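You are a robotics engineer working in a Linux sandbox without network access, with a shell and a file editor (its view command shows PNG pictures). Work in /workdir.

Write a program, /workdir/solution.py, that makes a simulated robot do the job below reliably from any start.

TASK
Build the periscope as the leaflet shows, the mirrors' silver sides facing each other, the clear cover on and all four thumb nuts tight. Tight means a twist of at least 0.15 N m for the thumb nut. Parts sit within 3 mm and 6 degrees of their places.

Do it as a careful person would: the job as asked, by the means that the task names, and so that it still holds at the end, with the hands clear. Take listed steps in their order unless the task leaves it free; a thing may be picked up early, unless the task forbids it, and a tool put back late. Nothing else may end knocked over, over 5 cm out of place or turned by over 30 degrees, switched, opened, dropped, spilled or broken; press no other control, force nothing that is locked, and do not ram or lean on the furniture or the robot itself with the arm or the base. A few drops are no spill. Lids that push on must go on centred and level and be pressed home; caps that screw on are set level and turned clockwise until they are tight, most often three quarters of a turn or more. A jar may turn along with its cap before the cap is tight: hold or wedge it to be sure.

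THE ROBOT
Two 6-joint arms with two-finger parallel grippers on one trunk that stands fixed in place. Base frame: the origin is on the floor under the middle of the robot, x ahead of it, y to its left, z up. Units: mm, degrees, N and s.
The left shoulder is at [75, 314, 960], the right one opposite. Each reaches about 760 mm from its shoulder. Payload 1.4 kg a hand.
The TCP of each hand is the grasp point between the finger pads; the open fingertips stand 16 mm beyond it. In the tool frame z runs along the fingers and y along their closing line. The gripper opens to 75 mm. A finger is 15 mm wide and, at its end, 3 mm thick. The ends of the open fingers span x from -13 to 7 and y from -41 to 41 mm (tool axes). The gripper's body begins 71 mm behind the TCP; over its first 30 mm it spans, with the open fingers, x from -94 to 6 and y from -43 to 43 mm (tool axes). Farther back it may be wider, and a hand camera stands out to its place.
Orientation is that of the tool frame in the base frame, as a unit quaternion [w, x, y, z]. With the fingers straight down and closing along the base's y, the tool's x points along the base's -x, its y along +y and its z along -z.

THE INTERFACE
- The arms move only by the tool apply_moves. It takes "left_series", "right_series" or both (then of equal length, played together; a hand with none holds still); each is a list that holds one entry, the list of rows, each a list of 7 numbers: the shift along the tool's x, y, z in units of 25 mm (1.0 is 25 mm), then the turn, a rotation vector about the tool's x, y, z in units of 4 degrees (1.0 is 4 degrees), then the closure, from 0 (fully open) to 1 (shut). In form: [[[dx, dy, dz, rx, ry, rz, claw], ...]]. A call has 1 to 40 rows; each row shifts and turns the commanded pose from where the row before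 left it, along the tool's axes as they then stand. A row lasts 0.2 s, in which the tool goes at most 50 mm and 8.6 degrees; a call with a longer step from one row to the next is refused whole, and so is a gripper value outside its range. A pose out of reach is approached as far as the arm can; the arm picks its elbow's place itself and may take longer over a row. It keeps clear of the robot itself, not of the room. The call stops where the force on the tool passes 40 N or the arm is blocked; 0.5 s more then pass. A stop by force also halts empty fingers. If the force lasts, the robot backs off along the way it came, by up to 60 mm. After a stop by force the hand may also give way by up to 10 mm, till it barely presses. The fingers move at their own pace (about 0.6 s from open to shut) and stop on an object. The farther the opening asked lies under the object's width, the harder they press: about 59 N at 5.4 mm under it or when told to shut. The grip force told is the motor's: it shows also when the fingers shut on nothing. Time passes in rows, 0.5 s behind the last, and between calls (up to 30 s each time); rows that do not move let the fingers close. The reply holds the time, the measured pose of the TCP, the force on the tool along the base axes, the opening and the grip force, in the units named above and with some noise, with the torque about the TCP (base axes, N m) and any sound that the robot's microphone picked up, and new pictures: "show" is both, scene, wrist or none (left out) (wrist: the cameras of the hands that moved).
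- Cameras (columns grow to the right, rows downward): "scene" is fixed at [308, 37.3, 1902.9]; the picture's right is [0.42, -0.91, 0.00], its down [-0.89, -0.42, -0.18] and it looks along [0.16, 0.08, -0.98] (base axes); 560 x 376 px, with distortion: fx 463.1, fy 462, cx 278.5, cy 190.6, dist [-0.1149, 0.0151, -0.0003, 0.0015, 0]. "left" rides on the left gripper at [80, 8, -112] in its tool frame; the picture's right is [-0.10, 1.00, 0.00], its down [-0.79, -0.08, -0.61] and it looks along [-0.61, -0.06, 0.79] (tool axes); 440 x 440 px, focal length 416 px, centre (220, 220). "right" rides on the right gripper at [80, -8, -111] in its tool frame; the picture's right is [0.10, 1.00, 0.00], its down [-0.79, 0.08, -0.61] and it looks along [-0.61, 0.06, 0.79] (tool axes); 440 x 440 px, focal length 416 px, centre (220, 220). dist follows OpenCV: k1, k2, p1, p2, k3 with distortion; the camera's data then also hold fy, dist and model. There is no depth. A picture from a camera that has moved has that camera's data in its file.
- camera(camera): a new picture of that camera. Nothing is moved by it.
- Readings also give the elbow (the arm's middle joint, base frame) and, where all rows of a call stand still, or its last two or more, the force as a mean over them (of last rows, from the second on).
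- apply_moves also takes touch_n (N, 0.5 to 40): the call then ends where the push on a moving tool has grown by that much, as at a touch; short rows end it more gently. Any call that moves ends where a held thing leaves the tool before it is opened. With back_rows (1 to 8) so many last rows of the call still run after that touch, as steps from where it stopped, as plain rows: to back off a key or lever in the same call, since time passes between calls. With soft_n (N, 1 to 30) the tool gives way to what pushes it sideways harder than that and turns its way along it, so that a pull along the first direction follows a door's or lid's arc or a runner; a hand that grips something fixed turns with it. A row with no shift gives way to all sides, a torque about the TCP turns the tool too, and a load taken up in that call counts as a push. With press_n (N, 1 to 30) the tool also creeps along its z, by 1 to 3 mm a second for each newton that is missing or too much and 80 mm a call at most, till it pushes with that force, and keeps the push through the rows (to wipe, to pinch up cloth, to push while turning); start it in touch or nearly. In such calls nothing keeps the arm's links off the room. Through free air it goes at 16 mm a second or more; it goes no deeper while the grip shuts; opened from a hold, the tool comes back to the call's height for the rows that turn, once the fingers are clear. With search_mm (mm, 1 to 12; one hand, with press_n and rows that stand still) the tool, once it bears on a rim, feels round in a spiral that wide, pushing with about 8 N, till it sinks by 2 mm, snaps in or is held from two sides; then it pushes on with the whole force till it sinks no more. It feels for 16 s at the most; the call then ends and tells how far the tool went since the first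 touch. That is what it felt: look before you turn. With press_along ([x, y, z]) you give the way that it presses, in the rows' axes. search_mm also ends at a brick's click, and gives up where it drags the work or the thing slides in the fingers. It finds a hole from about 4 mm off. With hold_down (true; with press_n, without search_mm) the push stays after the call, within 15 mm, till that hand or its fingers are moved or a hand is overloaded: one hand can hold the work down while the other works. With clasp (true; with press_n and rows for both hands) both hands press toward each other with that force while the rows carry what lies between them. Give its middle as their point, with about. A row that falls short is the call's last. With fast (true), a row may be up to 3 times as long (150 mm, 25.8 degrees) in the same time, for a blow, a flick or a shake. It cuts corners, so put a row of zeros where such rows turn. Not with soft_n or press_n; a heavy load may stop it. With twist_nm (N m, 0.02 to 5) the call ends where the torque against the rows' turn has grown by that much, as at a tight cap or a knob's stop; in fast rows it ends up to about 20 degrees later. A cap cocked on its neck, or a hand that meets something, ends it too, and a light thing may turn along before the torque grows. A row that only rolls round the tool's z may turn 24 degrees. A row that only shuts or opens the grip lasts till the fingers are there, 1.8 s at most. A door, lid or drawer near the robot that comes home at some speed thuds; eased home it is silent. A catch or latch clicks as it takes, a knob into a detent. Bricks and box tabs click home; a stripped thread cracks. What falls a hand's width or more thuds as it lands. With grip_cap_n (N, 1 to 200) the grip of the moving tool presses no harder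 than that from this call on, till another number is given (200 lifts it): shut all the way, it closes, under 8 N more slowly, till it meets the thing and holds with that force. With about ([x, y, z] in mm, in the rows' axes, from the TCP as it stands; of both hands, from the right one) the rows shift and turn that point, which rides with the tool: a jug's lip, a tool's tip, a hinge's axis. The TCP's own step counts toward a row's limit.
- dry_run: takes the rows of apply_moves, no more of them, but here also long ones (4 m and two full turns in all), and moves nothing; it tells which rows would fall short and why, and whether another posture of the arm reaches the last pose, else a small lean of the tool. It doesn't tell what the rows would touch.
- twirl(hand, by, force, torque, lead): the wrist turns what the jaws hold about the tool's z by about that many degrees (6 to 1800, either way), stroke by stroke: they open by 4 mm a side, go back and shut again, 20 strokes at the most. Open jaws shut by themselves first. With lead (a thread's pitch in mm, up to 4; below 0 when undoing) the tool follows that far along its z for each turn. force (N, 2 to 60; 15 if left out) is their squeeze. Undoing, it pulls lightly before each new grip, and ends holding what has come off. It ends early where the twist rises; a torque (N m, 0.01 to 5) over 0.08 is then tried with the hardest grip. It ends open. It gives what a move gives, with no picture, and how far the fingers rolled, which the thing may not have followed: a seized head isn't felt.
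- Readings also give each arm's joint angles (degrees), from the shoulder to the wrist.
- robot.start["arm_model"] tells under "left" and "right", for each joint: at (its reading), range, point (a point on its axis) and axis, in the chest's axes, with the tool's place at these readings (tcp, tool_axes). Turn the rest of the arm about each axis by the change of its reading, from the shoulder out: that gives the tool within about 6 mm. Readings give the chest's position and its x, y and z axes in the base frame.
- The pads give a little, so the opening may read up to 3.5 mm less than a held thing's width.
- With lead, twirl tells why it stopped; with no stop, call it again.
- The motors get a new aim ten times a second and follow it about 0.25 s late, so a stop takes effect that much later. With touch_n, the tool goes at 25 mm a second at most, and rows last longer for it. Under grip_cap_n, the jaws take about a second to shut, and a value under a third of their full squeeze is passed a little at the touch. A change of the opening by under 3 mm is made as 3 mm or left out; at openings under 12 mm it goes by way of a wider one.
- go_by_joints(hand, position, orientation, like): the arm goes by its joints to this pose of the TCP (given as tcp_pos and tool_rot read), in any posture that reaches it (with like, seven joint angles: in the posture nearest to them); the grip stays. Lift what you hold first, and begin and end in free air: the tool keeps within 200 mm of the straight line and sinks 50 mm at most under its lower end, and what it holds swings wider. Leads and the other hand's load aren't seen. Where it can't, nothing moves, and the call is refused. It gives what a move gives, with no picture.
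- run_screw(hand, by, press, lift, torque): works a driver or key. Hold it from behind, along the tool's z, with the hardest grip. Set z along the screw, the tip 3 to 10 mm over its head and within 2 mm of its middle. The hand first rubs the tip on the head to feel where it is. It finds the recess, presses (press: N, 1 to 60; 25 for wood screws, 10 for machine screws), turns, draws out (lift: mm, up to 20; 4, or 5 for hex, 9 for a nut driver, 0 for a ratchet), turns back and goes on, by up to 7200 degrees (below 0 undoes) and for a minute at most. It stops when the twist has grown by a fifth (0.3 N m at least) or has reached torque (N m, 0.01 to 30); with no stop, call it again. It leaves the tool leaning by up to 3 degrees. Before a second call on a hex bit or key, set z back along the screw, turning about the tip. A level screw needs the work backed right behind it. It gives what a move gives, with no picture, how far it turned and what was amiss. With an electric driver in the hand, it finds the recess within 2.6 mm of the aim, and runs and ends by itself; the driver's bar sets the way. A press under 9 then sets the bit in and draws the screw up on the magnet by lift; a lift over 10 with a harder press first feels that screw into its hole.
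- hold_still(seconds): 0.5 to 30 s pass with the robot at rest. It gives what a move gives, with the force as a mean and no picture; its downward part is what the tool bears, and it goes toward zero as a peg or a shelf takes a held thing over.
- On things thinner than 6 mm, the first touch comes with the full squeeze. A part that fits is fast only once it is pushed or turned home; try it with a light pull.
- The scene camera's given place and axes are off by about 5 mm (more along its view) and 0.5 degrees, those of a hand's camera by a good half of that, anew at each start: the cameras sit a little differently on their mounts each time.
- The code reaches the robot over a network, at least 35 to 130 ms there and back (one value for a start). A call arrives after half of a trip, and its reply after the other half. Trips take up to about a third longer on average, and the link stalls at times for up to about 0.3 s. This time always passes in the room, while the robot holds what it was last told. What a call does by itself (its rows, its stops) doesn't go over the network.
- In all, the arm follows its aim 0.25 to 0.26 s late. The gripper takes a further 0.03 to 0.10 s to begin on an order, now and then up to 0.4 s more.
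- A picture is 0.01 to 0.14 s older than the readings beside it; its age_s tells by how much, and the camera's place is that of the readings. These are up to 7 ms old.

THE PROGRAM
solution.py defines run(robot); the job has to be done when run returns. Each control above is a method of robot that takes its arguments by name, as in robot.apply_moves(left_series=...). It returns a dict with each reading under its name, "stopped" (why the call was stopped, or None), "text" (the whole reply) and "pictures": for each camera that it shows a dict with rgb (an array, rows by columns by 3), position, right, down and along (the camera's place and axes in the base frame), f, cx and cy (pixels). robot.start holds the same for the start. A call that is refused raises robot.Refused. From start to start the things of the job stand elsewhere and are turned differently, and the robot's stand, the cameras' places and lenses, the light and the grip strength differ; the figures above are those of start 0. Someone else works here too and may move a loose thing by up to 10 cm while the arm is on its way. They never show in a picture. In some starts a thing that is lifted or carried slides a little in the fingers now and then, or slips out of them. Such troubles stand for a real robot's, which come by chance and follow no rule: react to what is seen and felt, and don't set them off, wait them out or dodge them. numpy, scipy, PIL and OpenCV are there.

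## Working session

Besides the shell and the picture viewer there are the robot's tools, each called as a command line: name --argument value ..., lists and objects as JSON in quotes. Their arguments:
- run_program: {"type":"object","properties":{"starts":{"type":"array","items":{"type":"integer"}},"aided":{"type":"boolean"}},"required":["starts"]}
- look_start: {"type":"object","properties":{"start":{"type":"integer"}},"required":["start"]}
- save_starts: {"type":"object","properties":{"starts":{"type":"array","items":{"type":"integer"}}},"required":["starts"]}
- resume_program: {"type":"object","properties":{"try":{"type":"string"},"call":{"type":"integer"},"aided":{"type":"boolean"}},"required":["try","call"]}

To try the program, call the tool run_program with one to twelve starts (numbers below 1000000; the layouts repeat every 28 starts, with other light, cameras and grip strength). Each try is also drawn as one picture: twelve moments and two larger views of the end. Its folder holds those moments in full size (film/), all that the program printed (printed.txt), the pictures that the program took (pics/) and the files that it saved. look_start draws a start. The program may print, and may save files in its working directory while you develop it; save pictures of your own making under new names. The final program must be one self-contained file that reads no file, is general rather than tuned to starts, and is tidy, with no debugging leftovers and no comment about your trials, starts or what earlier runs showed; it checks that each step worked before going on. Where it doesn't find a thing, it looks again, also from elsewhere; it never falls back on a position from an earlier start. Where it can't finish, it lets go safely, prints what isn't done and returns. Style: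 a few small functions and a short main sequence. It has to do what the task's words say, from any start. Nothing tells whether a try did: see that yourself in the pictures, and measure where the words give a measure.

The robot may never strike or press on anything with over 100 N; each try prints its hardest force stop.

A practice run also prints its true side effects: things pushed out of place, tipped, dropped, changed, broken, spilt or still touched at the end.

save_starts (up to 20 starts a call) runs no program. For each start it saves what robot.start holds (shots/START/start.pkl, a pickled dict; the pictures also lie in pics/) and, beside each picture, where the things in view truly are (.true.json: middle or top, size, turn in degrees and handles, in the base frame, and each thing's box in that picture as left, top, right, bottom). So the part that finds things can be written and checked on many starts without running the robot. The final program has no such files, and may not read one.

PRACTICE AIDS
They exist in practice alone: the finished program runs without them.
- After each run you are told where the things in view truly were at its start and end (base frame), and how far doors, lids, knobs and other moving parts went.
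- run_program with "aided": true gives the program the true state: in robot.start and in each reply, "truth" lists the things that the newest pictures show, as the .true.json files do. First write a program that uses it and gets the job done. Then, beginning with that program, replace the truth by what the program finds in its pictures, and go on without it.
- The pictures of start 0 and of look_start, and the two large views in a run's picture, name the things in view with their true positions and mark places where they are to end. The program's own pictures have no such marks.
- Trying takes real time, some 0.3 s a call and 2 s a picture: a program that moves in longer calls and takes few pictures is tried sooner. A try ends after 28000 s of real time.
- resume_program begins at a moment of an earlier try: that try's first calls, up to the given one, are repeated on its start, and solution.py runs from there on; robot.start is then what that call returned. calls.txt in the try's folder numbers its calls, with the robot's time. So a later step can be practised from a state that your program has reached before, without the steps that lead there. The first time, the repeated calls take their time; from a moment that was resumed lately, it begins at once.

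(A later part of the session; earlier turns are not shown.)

View /workdir/v/a.png

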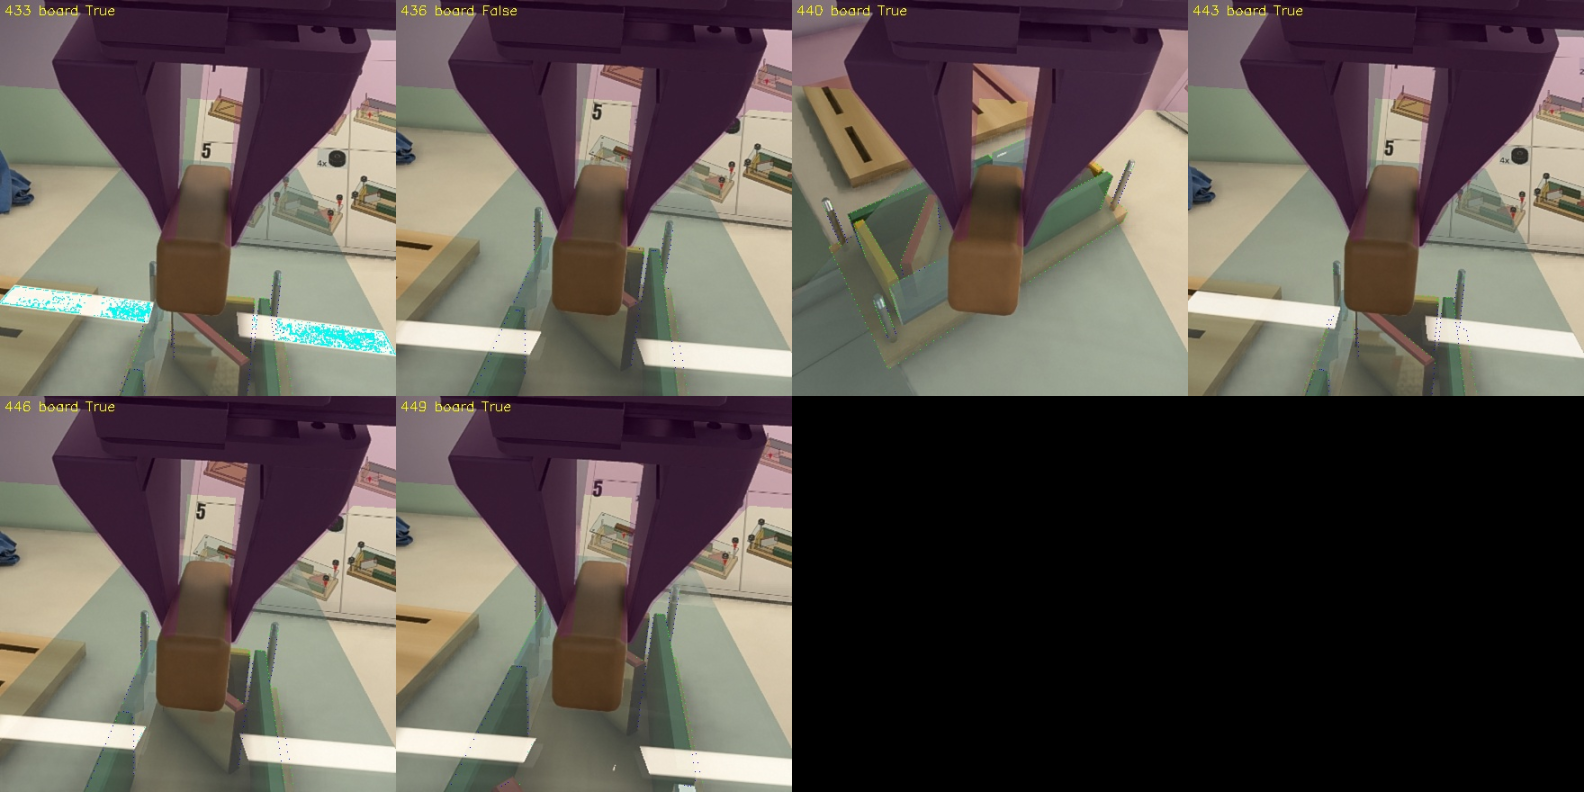

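```bash
cd /workdir; ls; ls src dev; wc -l src/*.py solution.py; grep -n "enough" src/b_see.py
```

```text
dev
pics
runs
shots
solution.py
src
start0
v
dev:
__pycache__
build.py
c0.py
c1.py
c2.py
c3.py
c4.py
c5.py
c6.py
c7.py
c8.py
core.py
d.sh
d007.pkl
d_true.pkl
e1.py
e2.py
e3.py
e4.py
e5.py
e6.py
e6p.py
e7.py
ed.py
f1.py
f2.py
g1.py
h1.py
h2.py
h3.py
h4.py
h5.py
h6.py
hook.py
k1.py
k2.out
k2.py
k3.py
k4.py
lay.py
logs.py
m1.py
m2.py
m3.py
m4.py
m4b.py
m5.py
m6.py
m7.py
n.sh
n1.py
n10.py
n2.py
n3.py
n4.py
n5.py
n6.py
n7.py
n8.py
n9.py
p.py
prog.py
q1.py
q2.py
q3.py
q4.py
q5.py
q6.py
q7.py
r1.py
r2.py
r3.py
r4.py
r5.py
replay.py
res.sh
rp.py
s.py
sheet.py
t1.py
t2.py
t3.py
t4.py
u1.py
u2.py
u3.py
u4.py
u5.py
u6.py
vis.py

src:
a_base.py
b_see.py
c_things.py
d_move.py
e_parts.py
f_nuts.py
g_main.py
   348 src/a_base.py
   479 src/b_see.py
   178 src/c_things.py
   262 src/d_move.py
   229 src/e_parts.py
   407 src/f_nuts.py
    53 src/g_main.py
  2035 solution.py
  3991 total
449:        enough = max(35, (0.3 if tray.covered else 0.4) * seen) if known else max(60, 0.55 * seen)
450:        return agree if agree > enough and surprise < 150 else 0, accept
```

```bash
cd /workdir; cat src/a_base.py
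```

```text
"""Builds the periscope: walls, panes, mirrors, cover, thumb nuts.

Lengths are in mm and angles in degrees; poses are 4 x 4 matrices.  The hand cameras do all the
seeing.  Every picture of the board or the rack also refines the arms' joint offsets.
"""
from contextlib import contextmanager, suppress
from itertools import chain, product

import cv2
import numpy as np
from numpy.linalg import inv, norm
from scipy.ndimage import binary_dilation
from scipy.spatial.transform import Rotation

TABLE, TRAY_TOP = 740.0, 757.0
THICK, HEIGHT, SUNK = 8.0, 58.0, 10.0
LENGTH = {"end wall": 63.0, "long wall": 137.0, "pane": 75.0, "mirror": 70.0}
# In the leaflet's order.  A mirror's silver side is to face along its groove's y.
GROOVES = [(kind, s * x, s * y, angle + 90 - 90 * s) for kind, x, y, angle in (
    ("end wall", 104, 0, 90), ("long wall", -39.5, 39, 0), ("pane", 70.5, 39, 180),
    ("mirror", 66, 0, 45)) for s in (1, -1)]
SLOTS = [("long wall", 104, 0, 90), ("long wall", 52, 0, 90)] + [
    (kind, x, y, 90) for kind, x in (("end wall", 0), ("pane", -52), ("mirror", -104))
    for y in (52, -52)]
STUDS, STUD_TOP = list(product((119, -119), (49, -49))), 65.5
# Outline of a finger in the tool frame, with y counted from its pad.
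FINGER_BACK = np.array([[5.8, 2.8, 14.5], [5.91, 7.48, -12.03], [6.14, 19.45, -41.11]])
FINGER_PAD = np.array([[4, .15, 15.42], [-5.25, .12, 15.38], [-17.92, .11, 1.12],
                       [-45.13, 1.92, -29.38]])
# Cuts through a finger: tool z, how far it reaches along the tool's x, and its thickness.
FINGER_SECTIONS = [(15.5, -5.3, 2.8), (12.5, -8, 3.2), (8.5, -11.4, 3.9), (1.5, -17.6, 5.1),
                   (-5.5, -24, 6.3), (-12.5, -30, 7.7), (-20.5, -37, 11), (-29.5, -45, 15),
                   (-40, -64, 19), (-50, -83, 23), (-61, -94, 28)]
TIP = 15.5
UP, HALF_TURN = np.array([0.0, 0.0, 1.0]), np.arange(-90, 90, 4)


class Failed(Exception):
    """A step did not work."""


# ---------------------------------------------------------------- geometry

def pose(position=(0, 0, 0), rotation=np.eye(3)):
    T = np.eye(4)
    T[:3, :3], T[:3, 3] = rotation, position
    return T


def shift(x=0.0, y=0.0, z=0.0):
    return pose((x, y, z))


def turn(x=0.0, y=0.0, z=0.0):
    return pose(rotation=cv2.Rodrigues(np.radians([x, y, z]))[0])


def twist(T):
    return np.r_[T[:3, 3], Rotation.from_matrix(T[:3, :3]).as_rotvec(degrees=True)]


def untwist(v):
    return shift(*v[:3]) @ turn(*v[3:])


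def gap(A, B):
    """Shift and turn from pose A to pose B, along the base axes."""
    return np.r_[B[:3, 3] - A[:3, 3], twist(B @ inv(A))[3:]]


def nudged(T, v):
    return pose(T[:3, 3] + v[:3], (turn(*v[3:]) @ T)[:3, :3])


def apply(T, points):
    """Points moved by a pose, or a list of them by each pose of an array."""
    origin = T[:3, 3] if T.ndim == 2 else T[..., None, :3, 3]
    return np.asarray(points, float) @ T[..., :3, :3].swapaxes(-1, -2) + origin


def level(place, z):
    """The pose at height z for a place (x, y, yaw), or for an array of places."""
    x, y, yaw = np.moveaxis(np.asarray(place, float), -1, 0)
    c, s, o = np.cos(np.radians(yaw)), np.sin(np.radians(yaw)), 0 * x
    rows = [[c, -s, o, x], [s, c, o, y], [o, o, o + 1, o + z], [o, o, o, o + 1]]
    return np.moveaxis(np.array(rows), (0, 1), (-2, -1))


def unit(v):
    return v / (norm(v, axis=-1, keepdims=True) + 1e-12)


def wrap(angle, period=360):
    return (angle + period / 2) % period - period / 2


def bearing(v):
    return np.degrees(np.arctan2(v[1], v[0]))


def facing(azimuth, lean=0.0):
    """Fingers down, the camera looking toward azimuth; lean swings the fingertips that way."""
    return turn(z=azimuth) @ turn(y=180 - lean)


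def raised(T, by):
    return shift(z=by) @ T


def corners(half):
    return np.array(list(product((1, -1), repeat=3))) * half


def clearance(points, blocks):
    """How far lists of points keep from blocks: (pose of the top, half sizes, rounding)."""
    least = np.full(points.shape[:-2], np.inf)
    for T, half, rounding in blocks:
        local = apply(inv(T), points)
        beyond = abs(local[..., :2]) - half[:2]
        aside = norm(np.maximum(beyond, 0), axis=-1) + np.minimum(beyond.max(-1), 0) - rounding
        least = np.minimum(least, np.maximum(aside, local[..., 2]).min(-1))
    return least


def hand_outline(opening):
    """Points on the gripper's body, the camera and the fingers, in the tool frame."""
    points = list(product((6, -44, -94), (-43, 0, 43), (-71, -101)))
    points += [(x, y, z) for x, z in ((95, -100), (109, -118)) for y in (-29, -8, 13)]
    for z, far, thick in FINGER_SECTIONS:
        points += [(x, side * (opening / 2 + y), z)
                   for x, y, side in product((6, far / 2, far), (0, thick), (1, -1))]
    return np.array(points)


# ---------------------------------------------------------------- the arms

class Arm:
    """One arm.  Poses are true poses: the readings corrected by the joint offsets."""

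    # From the shoulder out: each joint's place in the link before it, and its axis.
    LINKS = [((0, 0, 0), 2), ((20, 0, 0), 1), ((0, 0, 264), 1), ((-60, 0, 245), 1),
             ((0, 0, 74), 0), ((0, 0, 0), 2)]
    TOOL = np.array([44, 0, 166.3])
    SAG = np.array([0, .05, .3, .4, 1, 0])

    def __init__(self, robot, side, errors, obstacles):
        self.robot, self.side, self.obstacles = robot, side, obstacles
        self.offsets, self.mount_error = errors[:6], errors[6:]
        self.root = np.r_[robot.start["arm_model"][side]["point"][0][:2],
                          robot.start["chest position"][2]]
        self.claw, self.balance = 0.0, np.ones(3, np.float32)
        self.origin = None  # where the hand took what it carries
        self.take(robot.start)
        self.command = self.reading
        camera = robot.start["pictures"][side]
        axes = Rotation.from_matrix(np.c_[camera["right"], camera["down"], camera["along"]])
        self.given_mount = inv(self.reading) @ pose(camera["position"], axes.as_matrix())

    def chain(self, q):
        """The tool's pose and each joint's axis and place."""
        T, axes, points = pose(self.root), [], []
        for (place, k), angle in zip(self.LINKS, q):
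            T = T @ pose(place, turn(*np.eye(3)[k] * angle)[:3, :3])
            axes.append(T[:3, k])
            points.append(T[:3, 3])
        return T @ pose(self.TOOL), np.array(axes), np.array(points)

    def solve(self, T):
        """The joint angles for a pose or an array of them, and the span from shoulder to wrist."""
        axes = T[..., :3, :3]
        x, y, z = np.moveaxis(T[..., :3, 3] - axes @ self.TOOL - self.root, -1, 0)
        out = bearing([x, y])
        axes = level(np.stack([x, y, -out], -1), 0)[..., :3, :3] @ axes
        axes = np.moveaxis(axes, (-2, -1), (0, 1))
        pitch = wrap(bearing(axes[::-2, 2]) - 150) + 150
        ahead = np.hypot(x, y) - 20 - 74 * np.sin(np.radians(pitch))
        above = z - 74 * np.cos(np.radians(pitch))
        span, upper, fore = np.hypot(ahead, above), 264, np.hypot(60, 245)
        bend = np.arccos(np.clip((span ** 2 - upper ** 2 - fore ** 2) / (2 * upper * fore), -1, 1))
        shoulder = bearing([above, ahead]) - bearing([upper + fore * np.cos(bend),
                                                      fore * np.sin(bend)])
        elbow = np.degrees(bend) + bearing([245, 60])
        return np.stack([out, shoulder, elbow, pitch - shoulder - elbow,
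                         -np.degrees(np.arcsin(axes[1, 2])), bearing(axes[1, 1::-1])], -1), span

    def sag(self, q):
        T, axes, at = self.chain(q)
        loads = [(apply(T, [-20, 0, -110]), 1), (at[3], .5), ((at[2] + at[3]) / 2, .8),
                 (at[2], .8), ((at[1] + at[2]) / 2, 1)]
        levers = [sum((p - at[j]) * kg for p, kg in loads[:n])
                  for j, n in enumerate((5, 5, 3, 1, 1, 1))]
        return self.SAG * (axes * np.cross(levers, -0.0098 * UP)).sum(1)

    def joints_for(self, T):
        """The joint readings at which the tool truly has pose T."""
        q = self.solve(T)[0] - self.offsets
        return q - self.sag(q)

    def room(self, *poses):
        """The degrees that the tightest joint has to spare at these poses (or arrays of them)."""
        q, span = self.solve(np.array(poses))
        _, _, elbow, pitch, yaw, roll = np.moveaxis(q - self.offsets, -1, 0)
        return np.min([(515.5 - span) / 2, 150 - elbow, elbow - 17.5, 88 - abs(pitch),
                       70 - abs(yaw), 118 - abs(roll)], axis=(0, 1))

    @property
    def pose(self):
        return self.chain(self.bent + self.offsets)[0]

    @property
    def mount(self):
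        return self.given_mount @ untwist(self.mount_error)

    def take(self, reply):
        """Keeps the readings of a reply."""
        self.reply = reply  # dev
        w, x, y, z = reply[self.side + "_tool_rot"]
        self.reading = pose(reply[self.side + "_tcp_pos"],
                            Rotation.from_quat([x, y, z, w]).as_matrix())
        self.q = self.solve(self.reading)[0]
        self.bent = self.q + self.sag(self.q)
        self.opening = reply[self.side + "_opening"]
        self.force = np.array(reply[self.side + "_force"])
        self.torque = reply[self.side + "_wrist_torque"][2]
        return reply

    def play(self, path, still=0, **options):
        """Commands the tool through a list of poses in the readings' terms."""
        rows, last = [], self.command
        for T in list(path) + [path[-1]] * still:
            rows.append([*map(float, twist(inv(last) @ T) / np.repeat([25, 4], 3)), self.claw])
            last = T
        for first in range(0, len(rows), 40):
            series = {self.side + "_series": [rows[first:first + 40]]}
            reply = self.take(self.robot.apply_moves(**series, **options))
            cut_short = reply["stopped"] or "out of reach" in reply["text"]
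            self.command = self.reading if cut_short else last
            if self.origin is not None and self.opening < 3:
                self.origin = None
                raise Failed(f"the {self.side} hand lost what it carried")
            if cut_short:
                break
        return reply

    def line(self, start, end, step):
        way = gap(start, end)
        count = int(max(norm(way[:3]) / step, norm(way[3:]) / 7)) + 1
        return [nudged(start, way * (k + 1) / count) for k in range(count)]

    def reading_for(self, T):
        return self.chain(self.joints_for(T))[0]

    def move(self, *poses, step=25, **options):
        """Goes along straight lines."""
        path = [self.command]
        for T in poses:
            path += self.line(path[-1], self.reading_for(T), step)
        return self.play(path[1:], **options)

    def over(self, way):
        """The poses of a way, raised until the hand clears all obstacles."""
        heights = way[:, 2, 3]
        for lowest in min(heights[0], heights[-1]) + np.arange(0, 200, 10):
            poses = [self.above(T, by) if by > 0 else T for T, by in zip(way, lowest - heights)]
            if clearance(apply(np.array(poses), hand_outline(75)), self.obstacles()).min() > 18:
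                break
        return poses

    def travel(self, T):
        """Goes through free air, turning the way that the joints allow."""
        self.follow()
        start, end = self.solve(self.command)[0], self.joints_for(T)
        joints = np.linspace(start, end, int(abs(end - start).max() / 6) + 2)
        way, path = np.array([self.chain(q)[0] for q in joints]), [self.command]
        for point in [*self.over(way), way[-1]]:
            if norm(gap(path[-1], point)) > 0.1 or len(path) == 1:
                path += self.line(path[-1], point, 40)
        if self.play(path[1:])["stopped"]:
            raise Failed(f"the {self.side} arm was stopped on its way")
        slack = gap(self.reading, path[-1])
        if norm(slack[:3]) > 6 or norm(slack[3:]) > 2:
            self.command = self.reading
            self.move(T)
        self.follow()

    def follow(self):
        """The robot's own command is never told, but a free hand rests close to it."""
        self.command = nudged(self.command, gap(self.command, self.reading) / 2)

    def settle(self, T, within=0.5, tries=5):
        """Goes to T and works the joints' friction out."""
        goal = self.reading_for(T)
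        self.move(T, step=8)
        for _ in range(tries):
            miss = gap(self.reading, goal)
            if norm(miss[:2]) < within and abs(miss[2]) < 2 and norm(miss[3:]) < within:
                break
            aim = nudged(self.command, miss * [0.8, 0.8, 0.6, 0.8, 0.8, 0.8])
            if norm(gap(goal, aim)[:3]) > 7:
                return
            self.play(self.line(self.command, aim, 8))
        self.command = self.reading

    def haul(self, way):
        """Drags a load along a way, bending the soft wrist against it as far as it gives."""
        bend, onward = np.zeros(6), gap(self.pose, way[-1])
        for k, T in enumerate([*way[::2], *[way[-1]] * 5]):
            q = self.joints_for(T)
            stopped = self.play(self.line(self.command, self.chain(q + bend)[0], 8))["stopped"]
            miss = gap(way[-1], self.pose)
            if stopped or k >= len(way) / 2 and (norm(miss[:2]) < 3 or miss @ onward > 0):
                break
            bend[3:] = np.clip(bend + 0.7 * (q - self.q), -18, 18)[3:]

    def relax(self):
        """Stops pushing on whatever the tool touches."""
        self.play(self.line(self.command, self.reading, 8))

    def grip(self, opening, force=200):
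        self.claw = float(np.clip(1 - opening / 75, 0, 1))
        self.play([self.command], still=1, grip_cap_n=force)
        return self.opening

    def above(self, T, height):
        """T raised, and leaning outward as far as the arm needs to get there."""
        axis = unit(np.cross(T[:3, 3] - self.root, UP))
        poses = np.array([nudged(T, np.r_[UP * height, axis * lean]) for lean in range(0, 45, 3)])
        return poses[np.minimum(self.room(poses), 3).argmax()]

    def aimed(self, target, distance, orientation):
        """The pose from which the camera sees target between the fingertips."""
        camera = orientation @ self.mount
        sight = unit(apply(orientation, [0, 0, TIP]) - camera[:3, 3])
        return shift(*(target - camera[:3, 3] - sight * distance)) @ orientation

    def look(self):
        self.take(self.robot.hold_still(seconds=0.5))
        return View(self, self.robot.camera(camera=self.side)["pictures"][self.side])

    def look_at(self, target, distance, aside=0, lowest=TABLE + 100):
        """A view of a point, as nearly from above as the arm can get it."""
        out = bearing(target - self.root)
        poses = np.array([self.aimed(target, distance, facing(out + aside * share, lean))
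                          for share in (1, 0.5) for lean in range(0, 41, 5)])
        poses[:, 2, 3] = np.maximum(poses[:, 2, 3], lowest)
        T = self.above(poses[np.minimum(self.room(poses), 3).argmax()], 0)
        self.travel(self.over(T[None])[0])
        return self.look()
```

```bash
cd /workdir; cat src/b_see.py
```

```text
# ---------------------------------------------------------------- pictures

def sample(image, pixels):
    """Values of an image at any array of pixel positions; NaN outside it."""
    flat = np.asarray(pixels, np.float32).reshape(-1, 2)
    padded = np.pad(flat, ((0, -len(flat) % 1024 + 1024), (0, 0))).reshape(-1, 1024, 2)
    values = cv2.remap(image, padded, None, cv2.INTER_LINEAR, borderValue=(np.nan,) * 4)
    return values.reshape(-1, *image.shape[2:])[:len(flat)].reshape(
        pixels.shape[:-1] + image.shape[2:])


def traits(rgb):
    """How much each colour looks like each kind of thing; a step of 1 is a clear difference."""
    r, g, b = np.moveaxis(rgb, -1, 0)
    total = r + g + b + 30
    light = np.log(total) / 0.25
    return np.stack([-light, light, (r - b) / total / 0.05, (r + g - 2 * b) / total / 0.15,
                     (g - r) / total / 0.08, (b - r) / total / 0.05, (r - g) / total / 0.1,
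                     (b - r) / total / 0.03], -1)


TRAIT = {name: k for k, name in enumerate(
    ("dark", "light", "wood", "end wall", "long wall", "pane", "mirror", "steel"))}


class View:
    """A hand camera's picture, with the arm's state at that moment."""

    def __init__(self, arm, picture):
        self.arm, self.bent, self.opening = arm, arm.bent, arm.opening
        self.rgb = picture["rgb"].astype(np.float32) * arm.balance
        self.f, self.centre = picture["f"], np.array([picture["cx"], picture["cy"]]) - 0.5
        self.clear = self.rgb.copy()
        self.clear[self.hand_mask()] = np.nan

    @property
    def camera(self):
        return self.arm.chain(self.bent + self.arm.offsets)[0] @ self.arm.mount

    def pixels(self, T, points):
        """Where points lie in the picture, T being their frame as the camera sees it."""
        seen = apply(T, points)
        return seen[..., :2] / np.maximum(seen[..., 2:], 1) * self.f + self.centre

    def ground(self, pixel, z):
        """The point at height z that a pixel shows."""
        camera = self.camera
        ray = camera[:3, :3] @ np.r_[(pixel - self.centre) / self.f, 1]
        return camera[:3, 3] + ray * (z - camera[2, 3]) / min(ray[2], -0.05)

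    def hand_mask(self):
        mask = np.zeros(self.rgb.shape[:2], np.uint8)
        pieces = [corners([50, 90, 6]) + [-40, 0, -64]]
        root = [[6, 32, -71], [6, -1, -71], [-85, -1, -71]]
        for side in (1, -1):
            for points in (np.r_[FINGER_BACK[:2], FINGER_PAD, root[1:]],
                           np.r_[FINGER_BACK[1:], FINGER_PAD[2:], root]):
                pieces.append((points + [0, self.opening / 2, 0]) * [1, side, 1])
        for points in pieces:
            outline = self.pixels(inv(self.arm.mount), points).round().astype(np.int32)
            cv2.fillConvexPoly(mask, cv2.convexHull(outline), 1)
        return cv2.dilate(mask, np.ones((5, 5), np.uint8)) > 0

    def balance(self):
        """Gains that give the commonest light colour, the table's, its usual hue."""
        seen = self.clear[~np.isnan(self.clear[..., 0])] + 1
        seen = seen[(seen.sum(1) > 0.8 * np.median(seen.sum(1))) & (seen.max(1) < 250)]
        hues, bins = np.log(seen[:, ::2] / seen[:, 1:2]), np.arange(-0.3, 0.3, 0.005)
        counts = cv2.GaussianBlur(np.histogram2d(*hues.T, bins)[0], (0, 0), 2)
        red, blue = bins[list(np.unravel_index(counts.argmax(), counts.shape))]
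        return np.exp([0.05 - red, 0, -0.125 - blue], dtype=np.float32)

    def from_above(self, image, z, grid, tip=0):
        """An image of this view redrawn on a level grid at height z."""
        points = np.dstack([grid, np.full(grid.shape[:2], z)])
        return np.nan_to_num(sample(image, self.pixels(inv(self.camera @ turn(x=tip)), points)))


class Edges:
    """Points along a model's edges: direction, outward side, the trait inside, and precision."""

    def __init__(self):
        self.rows = np.zeros((0, 11))

    def add(self, a, b, outward, trait, blur=1.0, spacing=4.0):
        a, b = np.asarray(a, float), np.asarray(b, float)
        length = norm(b - a)
        inset = min(2.0, 0.3 * length) / length
        shares = np.linspace(inset, 1 - inset, max(3, int(length / spacing)))
        self.put(a + np.outer(shares, b - a), unit(b - a), outward, trait, blur)

    def put(self, points, along, outward, trait, blur=1.0):
        rows = np.zeros((len(points), 11))
        rows[:, :3], rows[:, 3:6], rows[:, 6:9] = points, along, outward
        rows[:, 9:] = TRAIT[trait], blur
        self.rows = np.r_[self.rows, rows]

    def add_circle(self, radius, z, trait, blur=1.0, count=36, bulge=0):
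        angles = np.radians(np.arange(count) * 360 / count)
        out = np.c_[np.cos(angles), np.sin(angles), 0 * angles]
        self.put(out * radius + UP * z, np.cross(UP, out), unit(out + UP * bulge), trait, blur)

    def add_box(self, T, half, eye, trait, blur=1.0, rounded=0.0, floor=False, spacing=4.0):
        """The outline of a box as it is seen from eye."""
        eye, core = apply(inv(T), eye), np.array(half) - rounded
        for k, i, j in ((0, 1, 2), (1, 2, 0), (2, 0, 1)):
            for si, sj in product((1, -1), repeat=2):
                middle, along = np.zeros(3), np.eye(3)[k] * core[k]
                middle[i], middle[j] = si * core[i], sj * core[j]
                both_or_none = (si * eye[i] > core[i]) == (sj * eye[j] > core[j])
                if both_or_none or (middle[2] < 0 and not floor):
                    continue
                out = unit(np.cross(along, middle - eye))
                out *= np.sign(out @ middle)
                a, b = apply(T, middle + out * rounded + [along, -along])
                self.add(a, b, T[:3, :3] @ out, trait, blur, spacing)

    def hide(self, T, half, eye):
        """Drops the points that lie behind a box."""
        eye, points = apply(inv(T), eye), apply(inv(T), self.rows[:, :3])
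        ways = points - eye + 1e-9
        ends = np.sort([(-np.array(half) - eye) / ways, (half - eye) / ways], axis=0)
        enter, leave = ends[0].max(1), ends[1].min(1)
        outside = (abs(points) > half).any(1)
        self.rows = self.rows[~((enter < leave) & (enter < 1) & (leave > 0) & outside)]

    def drawn(self, view, T):
        """Pixel positions and outward normals."""
        points, along, outward = self.rows[:, :3], self.rows[:, 3:6], self.rows[:, 6:9]
        at = view.pixels(T, points)
        normal = unit((view.pixels(T, points + along) - at)[:, ::-1] * [-1, 1])
        side = ((view.pixels(T, points + outward) - at) * normal).sum(1, keepdims=True)
        return at, normal * np.where(side < 0, -1, 1)

    def own_trait(self, rgb):
        kinds = self.rows[:, 9].astype(int)
        return traits(rgb)[np.arange(len(kinds)), ..., kinds]

    def contrast(self, image, at, normal):
        """How well each point parts inside from outside; at may hold many trials per point."""
        step = normal[:, None] * 2.5
        inside, outside = (self.own_trait(sample(image, at + s)) for s in (-step, step))
        return np.nan_to_num(np.clip(inside - outside, -0.5, 1.5))

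    def best_shift(self, view, T, reach):
        """The shift in pixels that best lays the edges on the picture's."""
        at, normal = self.drawn(view, T)
        trials = np.array(list(product(np.arange(-reach, reach + 0.1, 2), repeat=2)))
        score = self.contrast(view.clear, at[:, None] + trials, normal).sum(0)
        return trials[(score * (1 - norm(trials, axis=1) / 100)).argmax()]

    def seek(self, image, at, normal, reach):
        """The picture's edge across each point, whether there is one, and whether it is in view."""
        steps = np.arange(-reach - 2, reach + 2.01, 0.5)
        line = at[:, None] + normal[:, None] * steps[:, None]
        beside = normal[:, None, ::-1] * [-1, 1]
        rgb = sum(sample(image, line + beside * k) for k in (-1, 0, 1)) / 3
        trait = self.own_trait(rgb)
        fall = np.nan_to_num(trait[:, :-8] - trait[:, 8:])
        slope = np.nan_to_num(norm(rgb[:, 2:] - rgb[:, :-2], axis=2))
        before, peak, after = slope[:, 2:-4], slope[:, 3:-3], slope[:, 4:-2]
        merit = np.sqrt(peak) * np.clip(fall, 0, 2) * (peak >= before) * (peak >= after)
        best = np.arange(len(at)), (merit * np.exp(-0.5 * (steps[4:-4] / reach) ** 2)).argmax(1)
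        a, b, c = before[best], peak[best], after[best]
        offset = steps[4:-4][best[1]] + 0.25 * (a - c) / np.minimum(a - 2 * b + c, -1e-6)
        in_view = ~np.isnan(trait[:, len(steps) // 2 + np.array([-4, 4])]).any(1)
        return at + normal * offset[:, None], (fall[best] > 0.6) & (merit[best] > 0), in_view


def fit(view, edges, frame, mean, spread, reaches, start=None, image=None):
    """Moves the parameters of frame(v) until the edges lie on the picture's.

    Returns them, their covariance, and how many points agree out of how many in view."""
    image = view.clear if image is None else image
    v, prior = np.array(mean if start is None else start, float), inv(spread)
    if not len(edges.rows):
        return v, spread, 0, 0
    points, blur = edges.rows[:, :3], edges.rows[:, 10]
    for reach in reaches:
        at, normal = edges.drawn(view, frame(v))
        found, good, in_view = edges.seek(image, at, normal, reach)

        def misses(v):
            return ((view.pixels(frame(v), points) - found) * normal).sum(1) * good

        J = np.array([misses(v + d) - misses(v) for d in np.eye(len(v)) * 0.01]).T * 100
        miss = misses(v)
        for _ in range(4):
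            weight = good / (1 + (miss / (reach / 3)) ** 2) ** 2 / (0.8 * blur) ** 2
            information = J.T @ (J * weight[:, None]) + prior
            step = -np.linalg.solve(information, J.T @ (weight * miss) + prior @ (v - mean))
            v, miss = v + step, miss + J @ step
    return v, inv(information), int((good & in_view & (abs(miss) < 1.3)).sum()), int(in_view.sum())


# ---------------------------------------------------------------- the board and the rack

def part_half(kind):
    return np.array([LENGTH[kind], THICK, HEIGHT]) / 2


class Tray:
    """A wooden plate on the table.  Its frame lies in the middle of its top."""

    def __init__(self, name, place, size, slots=(), filled=False, studs=()):
        self.name, self.place, self.slots, self.studs = name, place, slots, studs
        self.half, self.top = np.array(size) / 2, TABLE + size[2]
        self.filled, self.covered, self.nuts = [filled] * len(slots), False, {}
        self.seen = None

    @property
    def pose(self):
        return level(self.place, self.top)

    @property
    def block(self):
        return self.pose, self.half, 0

    def seat(self, k):
        """The pose of the part that stands in slot k, in the tray's frame."""
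        _, x, y, angle = self.slots[k]
        return shift(x, y, HEIGHT / 2 - SUNK) @ turn(z=angle)

    def solids(self):
        """The boxes that stand on the tray: pose and half sizes."""
        boxes = [(self.seat(k), part_half(slot[0]))
                 for k, slot in enumerate(self.slots) if self.filled[k]]
        boxes += [(shift(*stud, STUD_TOP / 2), np.r_[3, 3, STUD_TOP / 2]) for stud in self.studs]
        boxes += [(shift(*stud, 66), np.array([12, 12, 12])) for stud in self.nuts]
        return boxes + [(COVER_SEAT @ HANDLE_PLACE, HANDLE)] * self.covered

    def edges(self, eye):
        edges = Edges()
        for k, (kind, x, y, angle) in enumerate(self.slots):
            if self.filled[k]:
                half = part_half(kind) - UP * SUNK / 2
                edges.add_box(raised(self.seat(k), SUNK / 2), half, eye, kind, 2.0, rounded=1.0)
            else:
                rim = shift(x, y) @ turn(z=angle)
                for a, b, out in rectangle(rim, part_half(kind) + 0.55):
                    edges.add(a, b, out, "dark")
        edges.add_box(shift(z=-self.half[2]), self.half, eye, "wood", 2.0, floor=True,
                      spacing=6 if self.slots else 3)
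        for x, y in self.studs:
            foot = np.array([x, y, 0.0])
            across = unit(np.cross(foot - eye, UP))
            for out in (across, -across):
                edges.add(foot + out * 3 + UP * 6, foot + out * 3 + UP * 62, out, "steel")
        for T, half in self.solids():
            edges.hide(T, half + 1.0, eye)
        return edges

    def layers(self):
        """For a search from above: (trait, height, points that should show it)."""
        layers = {}
        for k, (kind, x, y, angle) in enumerate(self.slots):
            line = np.outer(np.arange(3 - LENGTH[kind] / 2, LENGTH[kind] / 2, 4), [1, 0, 0])
            keys = [(kind, 44), (kind, 30)] if self.filled[k] else [("dark", 0)]
            for key in keys:
                layers.setdefault(key, []).extend(apply(self.seat(k), line)[:, :2])
        if self.covered:
            layers["handle", 78] = np.concatenate([ring(HANDLE - inset) for inset in (3, 7)])
        if not self.slots:
            layers = {("wood", 0): ring(self.half - 9), ("table", 0): ring(self.half + 12)}
        return [(trait, self.top + z, np.array(points)) for (trait, z), points in layers.items()]


def rectangle(T, half):
    """The four sides of a rectangle: both ends and the outward direction."""
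    ends = apply(T, corners([*half[:2], 0])[[0, 4, 6, 2]])
    return [(a, b, unit(np.cross(b - a, T[:3, 2]))) for a, b in zip(ends, np.roll(ends, -1, 0))]


def ring(half, spacing=5):
    """Points (x, y) around a rectangle."""
    return np.concatenate([np.linspace(a, b, int(norm(b - a) / spacing) + 1, endpoint=False)
                           for a, b, _ in rectangle(np.eye(4), half)])[:, :2]


def likeness(view, kind):
    """An image that is near 1 where the picture shows a kind of thing and 0 elsewhere."""
    dark, _, wood, yellow, green, _, red, _ = np.moveaxis(
        traits(cv2.GaussianBlur(view.rgb, (0, 0), 0.8)), -1, 0)
    around = traits(cv2.morphologyEx(view.rgb, cv2.MORPH_CLOSE, np.ones((23, 23), np.uint8)))
    signs = {
        "dark": [(dark - around[..., TRAIT["dark"]]) / 2, around[..., TRAIT["wood"]] - 1],
        "end wall": [2 * (yellow - 3.2), red < 1.4],
        "long wall": [2 * (green - 0.6), red < 1.4],
        "mirror": [2 * (red - 1.7)],
        "pane": [0 * red],
        "wood": [2 * (wood - 1.3), 4 * (1.2 - red)],
        "table": [2 * (1.7 - wood)],
        "handle": [6 * (red - 0.68), 3.4 - yellow],
        "not handle": [6 * (0.85 - red)]}[kind]
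    image = np.prod(np.clip(signs, 0, 1), axis=0) * ~np.isnan(view.clear[..., 0])
    return image.astype(np.float32)


def search(views, layers, yaws, tips=(0,), away=(), cell=4.0):
    """The likeliest places (x, y, yaw) of a pattern in some views, each with the camera's tip."""
    middle = np.mean([view.ground(view.centre, TRAY_TOP)[:2] for view in views], axis=0)
    grid = np.dstack(np.meshgrid(*[np.arange(-80, 81) * cell] * 2)) + middle
    images = {kind: [likeness(view, kind) for view in views] for kind, _, _ in layers}
    reach = int(max(norm(points, axis=1).max() for _, _, points in layers) / cell) + 1
    found = []
    for tip in tips:
        plans = [cv2.GaussianBlur(np.max([view.from_above(image, z, grid, tip) for view, image
                                          in zip(views, images[kind])], axis=0), (0, 0), 1.0)
                 for kind, z, _ in layers]
        for yaw in yaws:
            score = 0
            for plan, (_, _, points) in zip(plans, layers):
                kernel = np.zeros((2 * reach + 1,) * 2, np.float32)
                cells = (points @ turn(z=yaw)[:2, :2].T / cell).round().astype(int) + reach
                np.add.at(kernel, (cells[:, 1], cells[:, 0]), 1)
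                score = score + cv2.filter2D(plan, -1, kernel, borderType=cv2.BORDER_CONSTANT)
            for tray in away:
                score[norm(grid - tray.place[:2], axis=2) < 150] = 0
            best = np.unravel_index(score.argmax(), score.shape)
            found.append((score[best], np.r_[grid[best], yaw], tip))
    guesses = []
    for _, place, tip in sorted(found, key=lambda f: -f[0]):
        if all(norm(place - other) > 10 or tip != other_tip for other, other_tip in guesses):
            guesses.append((place, tip))
    return guesses[:6]


class Bench:
    """Both arms' errors and the places of the board and the rack, estimated together."""

    def __init__(self, robot):
        self.robot, self.state = robot, np.zeros(33)
        arm_spread = [1.5, 3, 3, 4, 2.5, 3, 2.5, 2.5, 2.5, 0.2, 0.2, 0.2]
        self.spread = np.diag(np.r_[arm_spread * 2, [100, 100, 50] * 3] ** 2)
        self.left = Arm(robot, "left", self.state[:12], self.obstacles)
        self.right = Arm(robot, "right", self.state[12:24], self.obstacles)
        self.board = Tray("board", self.state[24:27], (262, 120, 17), GROOVES, False, STUDS)
        self.rack = Tray("rack", self.state[27:30], (260, 210, 17), SLOTS, True)
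        self.mat = Tray("cover's board", self.state[30:], (270, 210, 12))
        self.span = {self.left: np.arange(12), self.right: np.arange(12, 24),
                     self.board: np.arange(24, 27), self.rack: np.arange(27, 30),
                     self.mat: np.arange(30, 33)}
        self.cover, self.pulled, self.mirror_turned = None, np.zeros(3), {}
        self.spots, self.tightened = [], dict.fromkeys(STUDS, 0)
        for arm in (self.left, self.right):
            self.tie_offsets(arm)

    @property
    def home(self):
        """Where the rack would be if the robot had not moved it."""
        return self.rack.place - self.pulled

    @property
    def front(self):
        """The table reaches at least as far forward as the trays that were found on it."""
        return max(self.home[0] - 125, self.mat.place[0] - 155)

    def obstacles(self):
        """The board and the rack with all that may stand on them, as blocks."""
        return [(raised(tray.pose, 82), tray.half, 3)
                for tray in (self.board, self.rack) if tray.seen is not None]

    def tie_offsets(self, arm):
        """Amid its workspace an arm's offsets turn the tool but hardly shift it."""
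        T = pose(arm.root + [300, 0, -80]) @ facing(0)
        q, span = arm.solve(T)[0], self.span[arm][:6]
        _, axes, points = arm.chain(q)
        J = np.radians(np.cross(axes, T[:3, 3] - points)).T / 3.0
        spread = inv(inv(self.spread[np.ix_(span, span)]) + J.T @ J)
        self.absorb(span, -spread @ J.T @ J @ arm.sag(q), spread)

    def loosen(self, tray, by):
        """Allows for the tray having moved by about so many mm."""
        span = self.span[tray]
        self.spread[span, span] += np.square([by, by, by / 2])

    def absorb(self, span, values, spread):
        """Takes over a new estimate of a part of the state."""
        before = self.spread[np.ix_(span, span)]
        gain = self.spread[:, span] @ inv(before)
        self.state += gain @ (values - self.state[span])
        self.spread += gain @ (spread - before) @ gain.T

    def find_mount(self, view):
        """Measures where the camera sits on the hand, from the outline of the open fingers."""
        arm, edges = view.arm, Edges()
        for side, (line, outward) in product((1, -1), ((FINGER_BACK, 1), (FINGER_PAD, -1))):
            line = (line + [0, view.opening / 2, 0]) * [1, side, 1]
            for a, b in zip(line, line[1:]):
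                edges.add(a, b, [0, outward * side, 0], "dark", 0.8, spacing=2)
        given, span = inv(arm.given_mount), self.span[arm][6:]
        trials = np.array(list(product(np.arange(-8, 8.1), repeat=3)))
        at = view.pixels(given, edges.rows[:, None, :3] - trials @ given[:3, :3])
        best = trials[edges.contrast(view.rgb, at, edges.drawn(view, given)[1]).sum(0).argmax()]
        v, spread, agree, seen = fit(
            view, edges, lambda v: inv(arm.given_mount @ untwist(v)), self.state[span],
            self.spread[np.ix_(span, span)], (5, 3, 2), np.r_[best, 0, 0, 0], view.rgb)
        if agree > 0.8 * seen:
            self.absorb(span, v, spread)
        return agree > 0.8 * seen

    def register(self, view, tray, held=None, guess=None):
        """Fits a tray to a view; returns the number of agreeing points and a way to accept it."""
        arm = view.arm
        span = np.r_[self.span[arm], self.span[tray]]
        place, tip = (tray.place.copy(), 0) if guess is None else guess
        mean = np.r_[self.state[span[:12]], place, np.zeros(6)]
        spread = np.diag(np.r_[np.zeros(15), np.repeat([0.8, 0.25], 3) ** 2])
        spread[:15, :15] = self.spread[np.ix_(span, span)]
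        if guess is not None:
            spread[12:15, 12:15] += np.diag([100, 100, 50]) ** 2

        def frame(v):
            tool = arm.chain(view.bent + v[:6])[0] @ untwist(v[15:])
            return inv(tool @ arm.given_mount @ untwist(v[6:12])) @ level(v[12:15], tray.top)

        def model(v):
            camera = inv(frame(v))
            edges = tray.edges(camera[:3, 3])
            if held is not None:
                edges.hide(camera @ inv(arm.mount) @ held[0], held[1], camera[:3, 3])
            return edges

        def toward(T, v):
            """The likeliest parameters near v that give the tray pose T in the camera."""
            for _ in range(2):
                back = inv(frame(v))
                J = np.array([twist(back @ frame(v + d)) for d in np.eye(21) * 0.01]).T * 100
                v = v + spread @ J.T @ inv(J @ spread @ J.T + 0.01 * np.eye(6)) @ twist(back @ T)
            return v

        v = toward(turn(x=-tip) @ frame(mean), mean) if tip else mean
        edges = model(v)
        aside = edges.best_shift(view, frame(v), 18) / view.f
        v = toward(shift(*aside * frame(v)[2, 3]) @ frame(v), v)
        v = fit(view, edges, frame, mean, spread, (9, 6) if guess is None else (14, 9, 6), v)[0]
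        v, after, agree, seen = fit(view, model(v), frame, mean, spread, (4, 3, 2), v)
        surprise = (v - mean) @ inv(spread) @ (v - mean)

        def accept():
            tray.place[:] = place
            self.spread[np.ix_(span, span)] = spread[:15, :15]
            self.absorb(span, v[:15], after[:15, :15])
            tray.seen = view.camera @ frame(v)

        known = tray.covered or held or (guess is None and tray.slots)
        enough = max(35, (0.3 if tray.covered else 0.4) * seen) if known else max(60, 0.55 * seen)
        return agree if agree > enough and surprise < 150 else 0, accept

    def measure(self, view, tray, held=None, anywhere=True):
        """Finds a tray in a view, first where it was, then anywhere."""
        results = [self.register(view, tray, held)] if tray.seen is not None else []
        if not results or not results[0][0] and anywhere:
            pitch = self.span[view.arm][1:4]
            unsure = self.spread[np.ix_(pitch, pitch)].sum() > 2
            yaws = tray.place[2] + HALF_TURN
            if tray is self.rack and tray.seen is None:
                yaws = np.r_[yaws, yaws + 180]
            guesses = search([view], tray.layers(), yaws, (-6, -3, 0, 3, 6) if unsure else (0,))
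            results = [self.register(view, tray, held, guess) for guess in guesses]
        agree, accept = max(results, key=lambda result: result[0])
        if agree:
            accept()
        return agree > 0

    def find_mat(self, views):
        """Finds the cover's board, which a single view may not tell from other wood."""
        guesses = search(views, self.mat.layers(), HALF_TURN, away=(self.board, self.rack))
        results = [[self.register(view, self.mat, guess=guess) for view in views]
                   for guess in guesses]
        best = max(results, key=lambda result: sum(agree for agree, _ in result))
        if sum(agree > 0 for agree, _ in best) < 2:
            return False
        max(best, key=lambda result: result[0])[1]()
        for view in views:
            self.measure(view, self.mat, anywhere=False)
        return True
```

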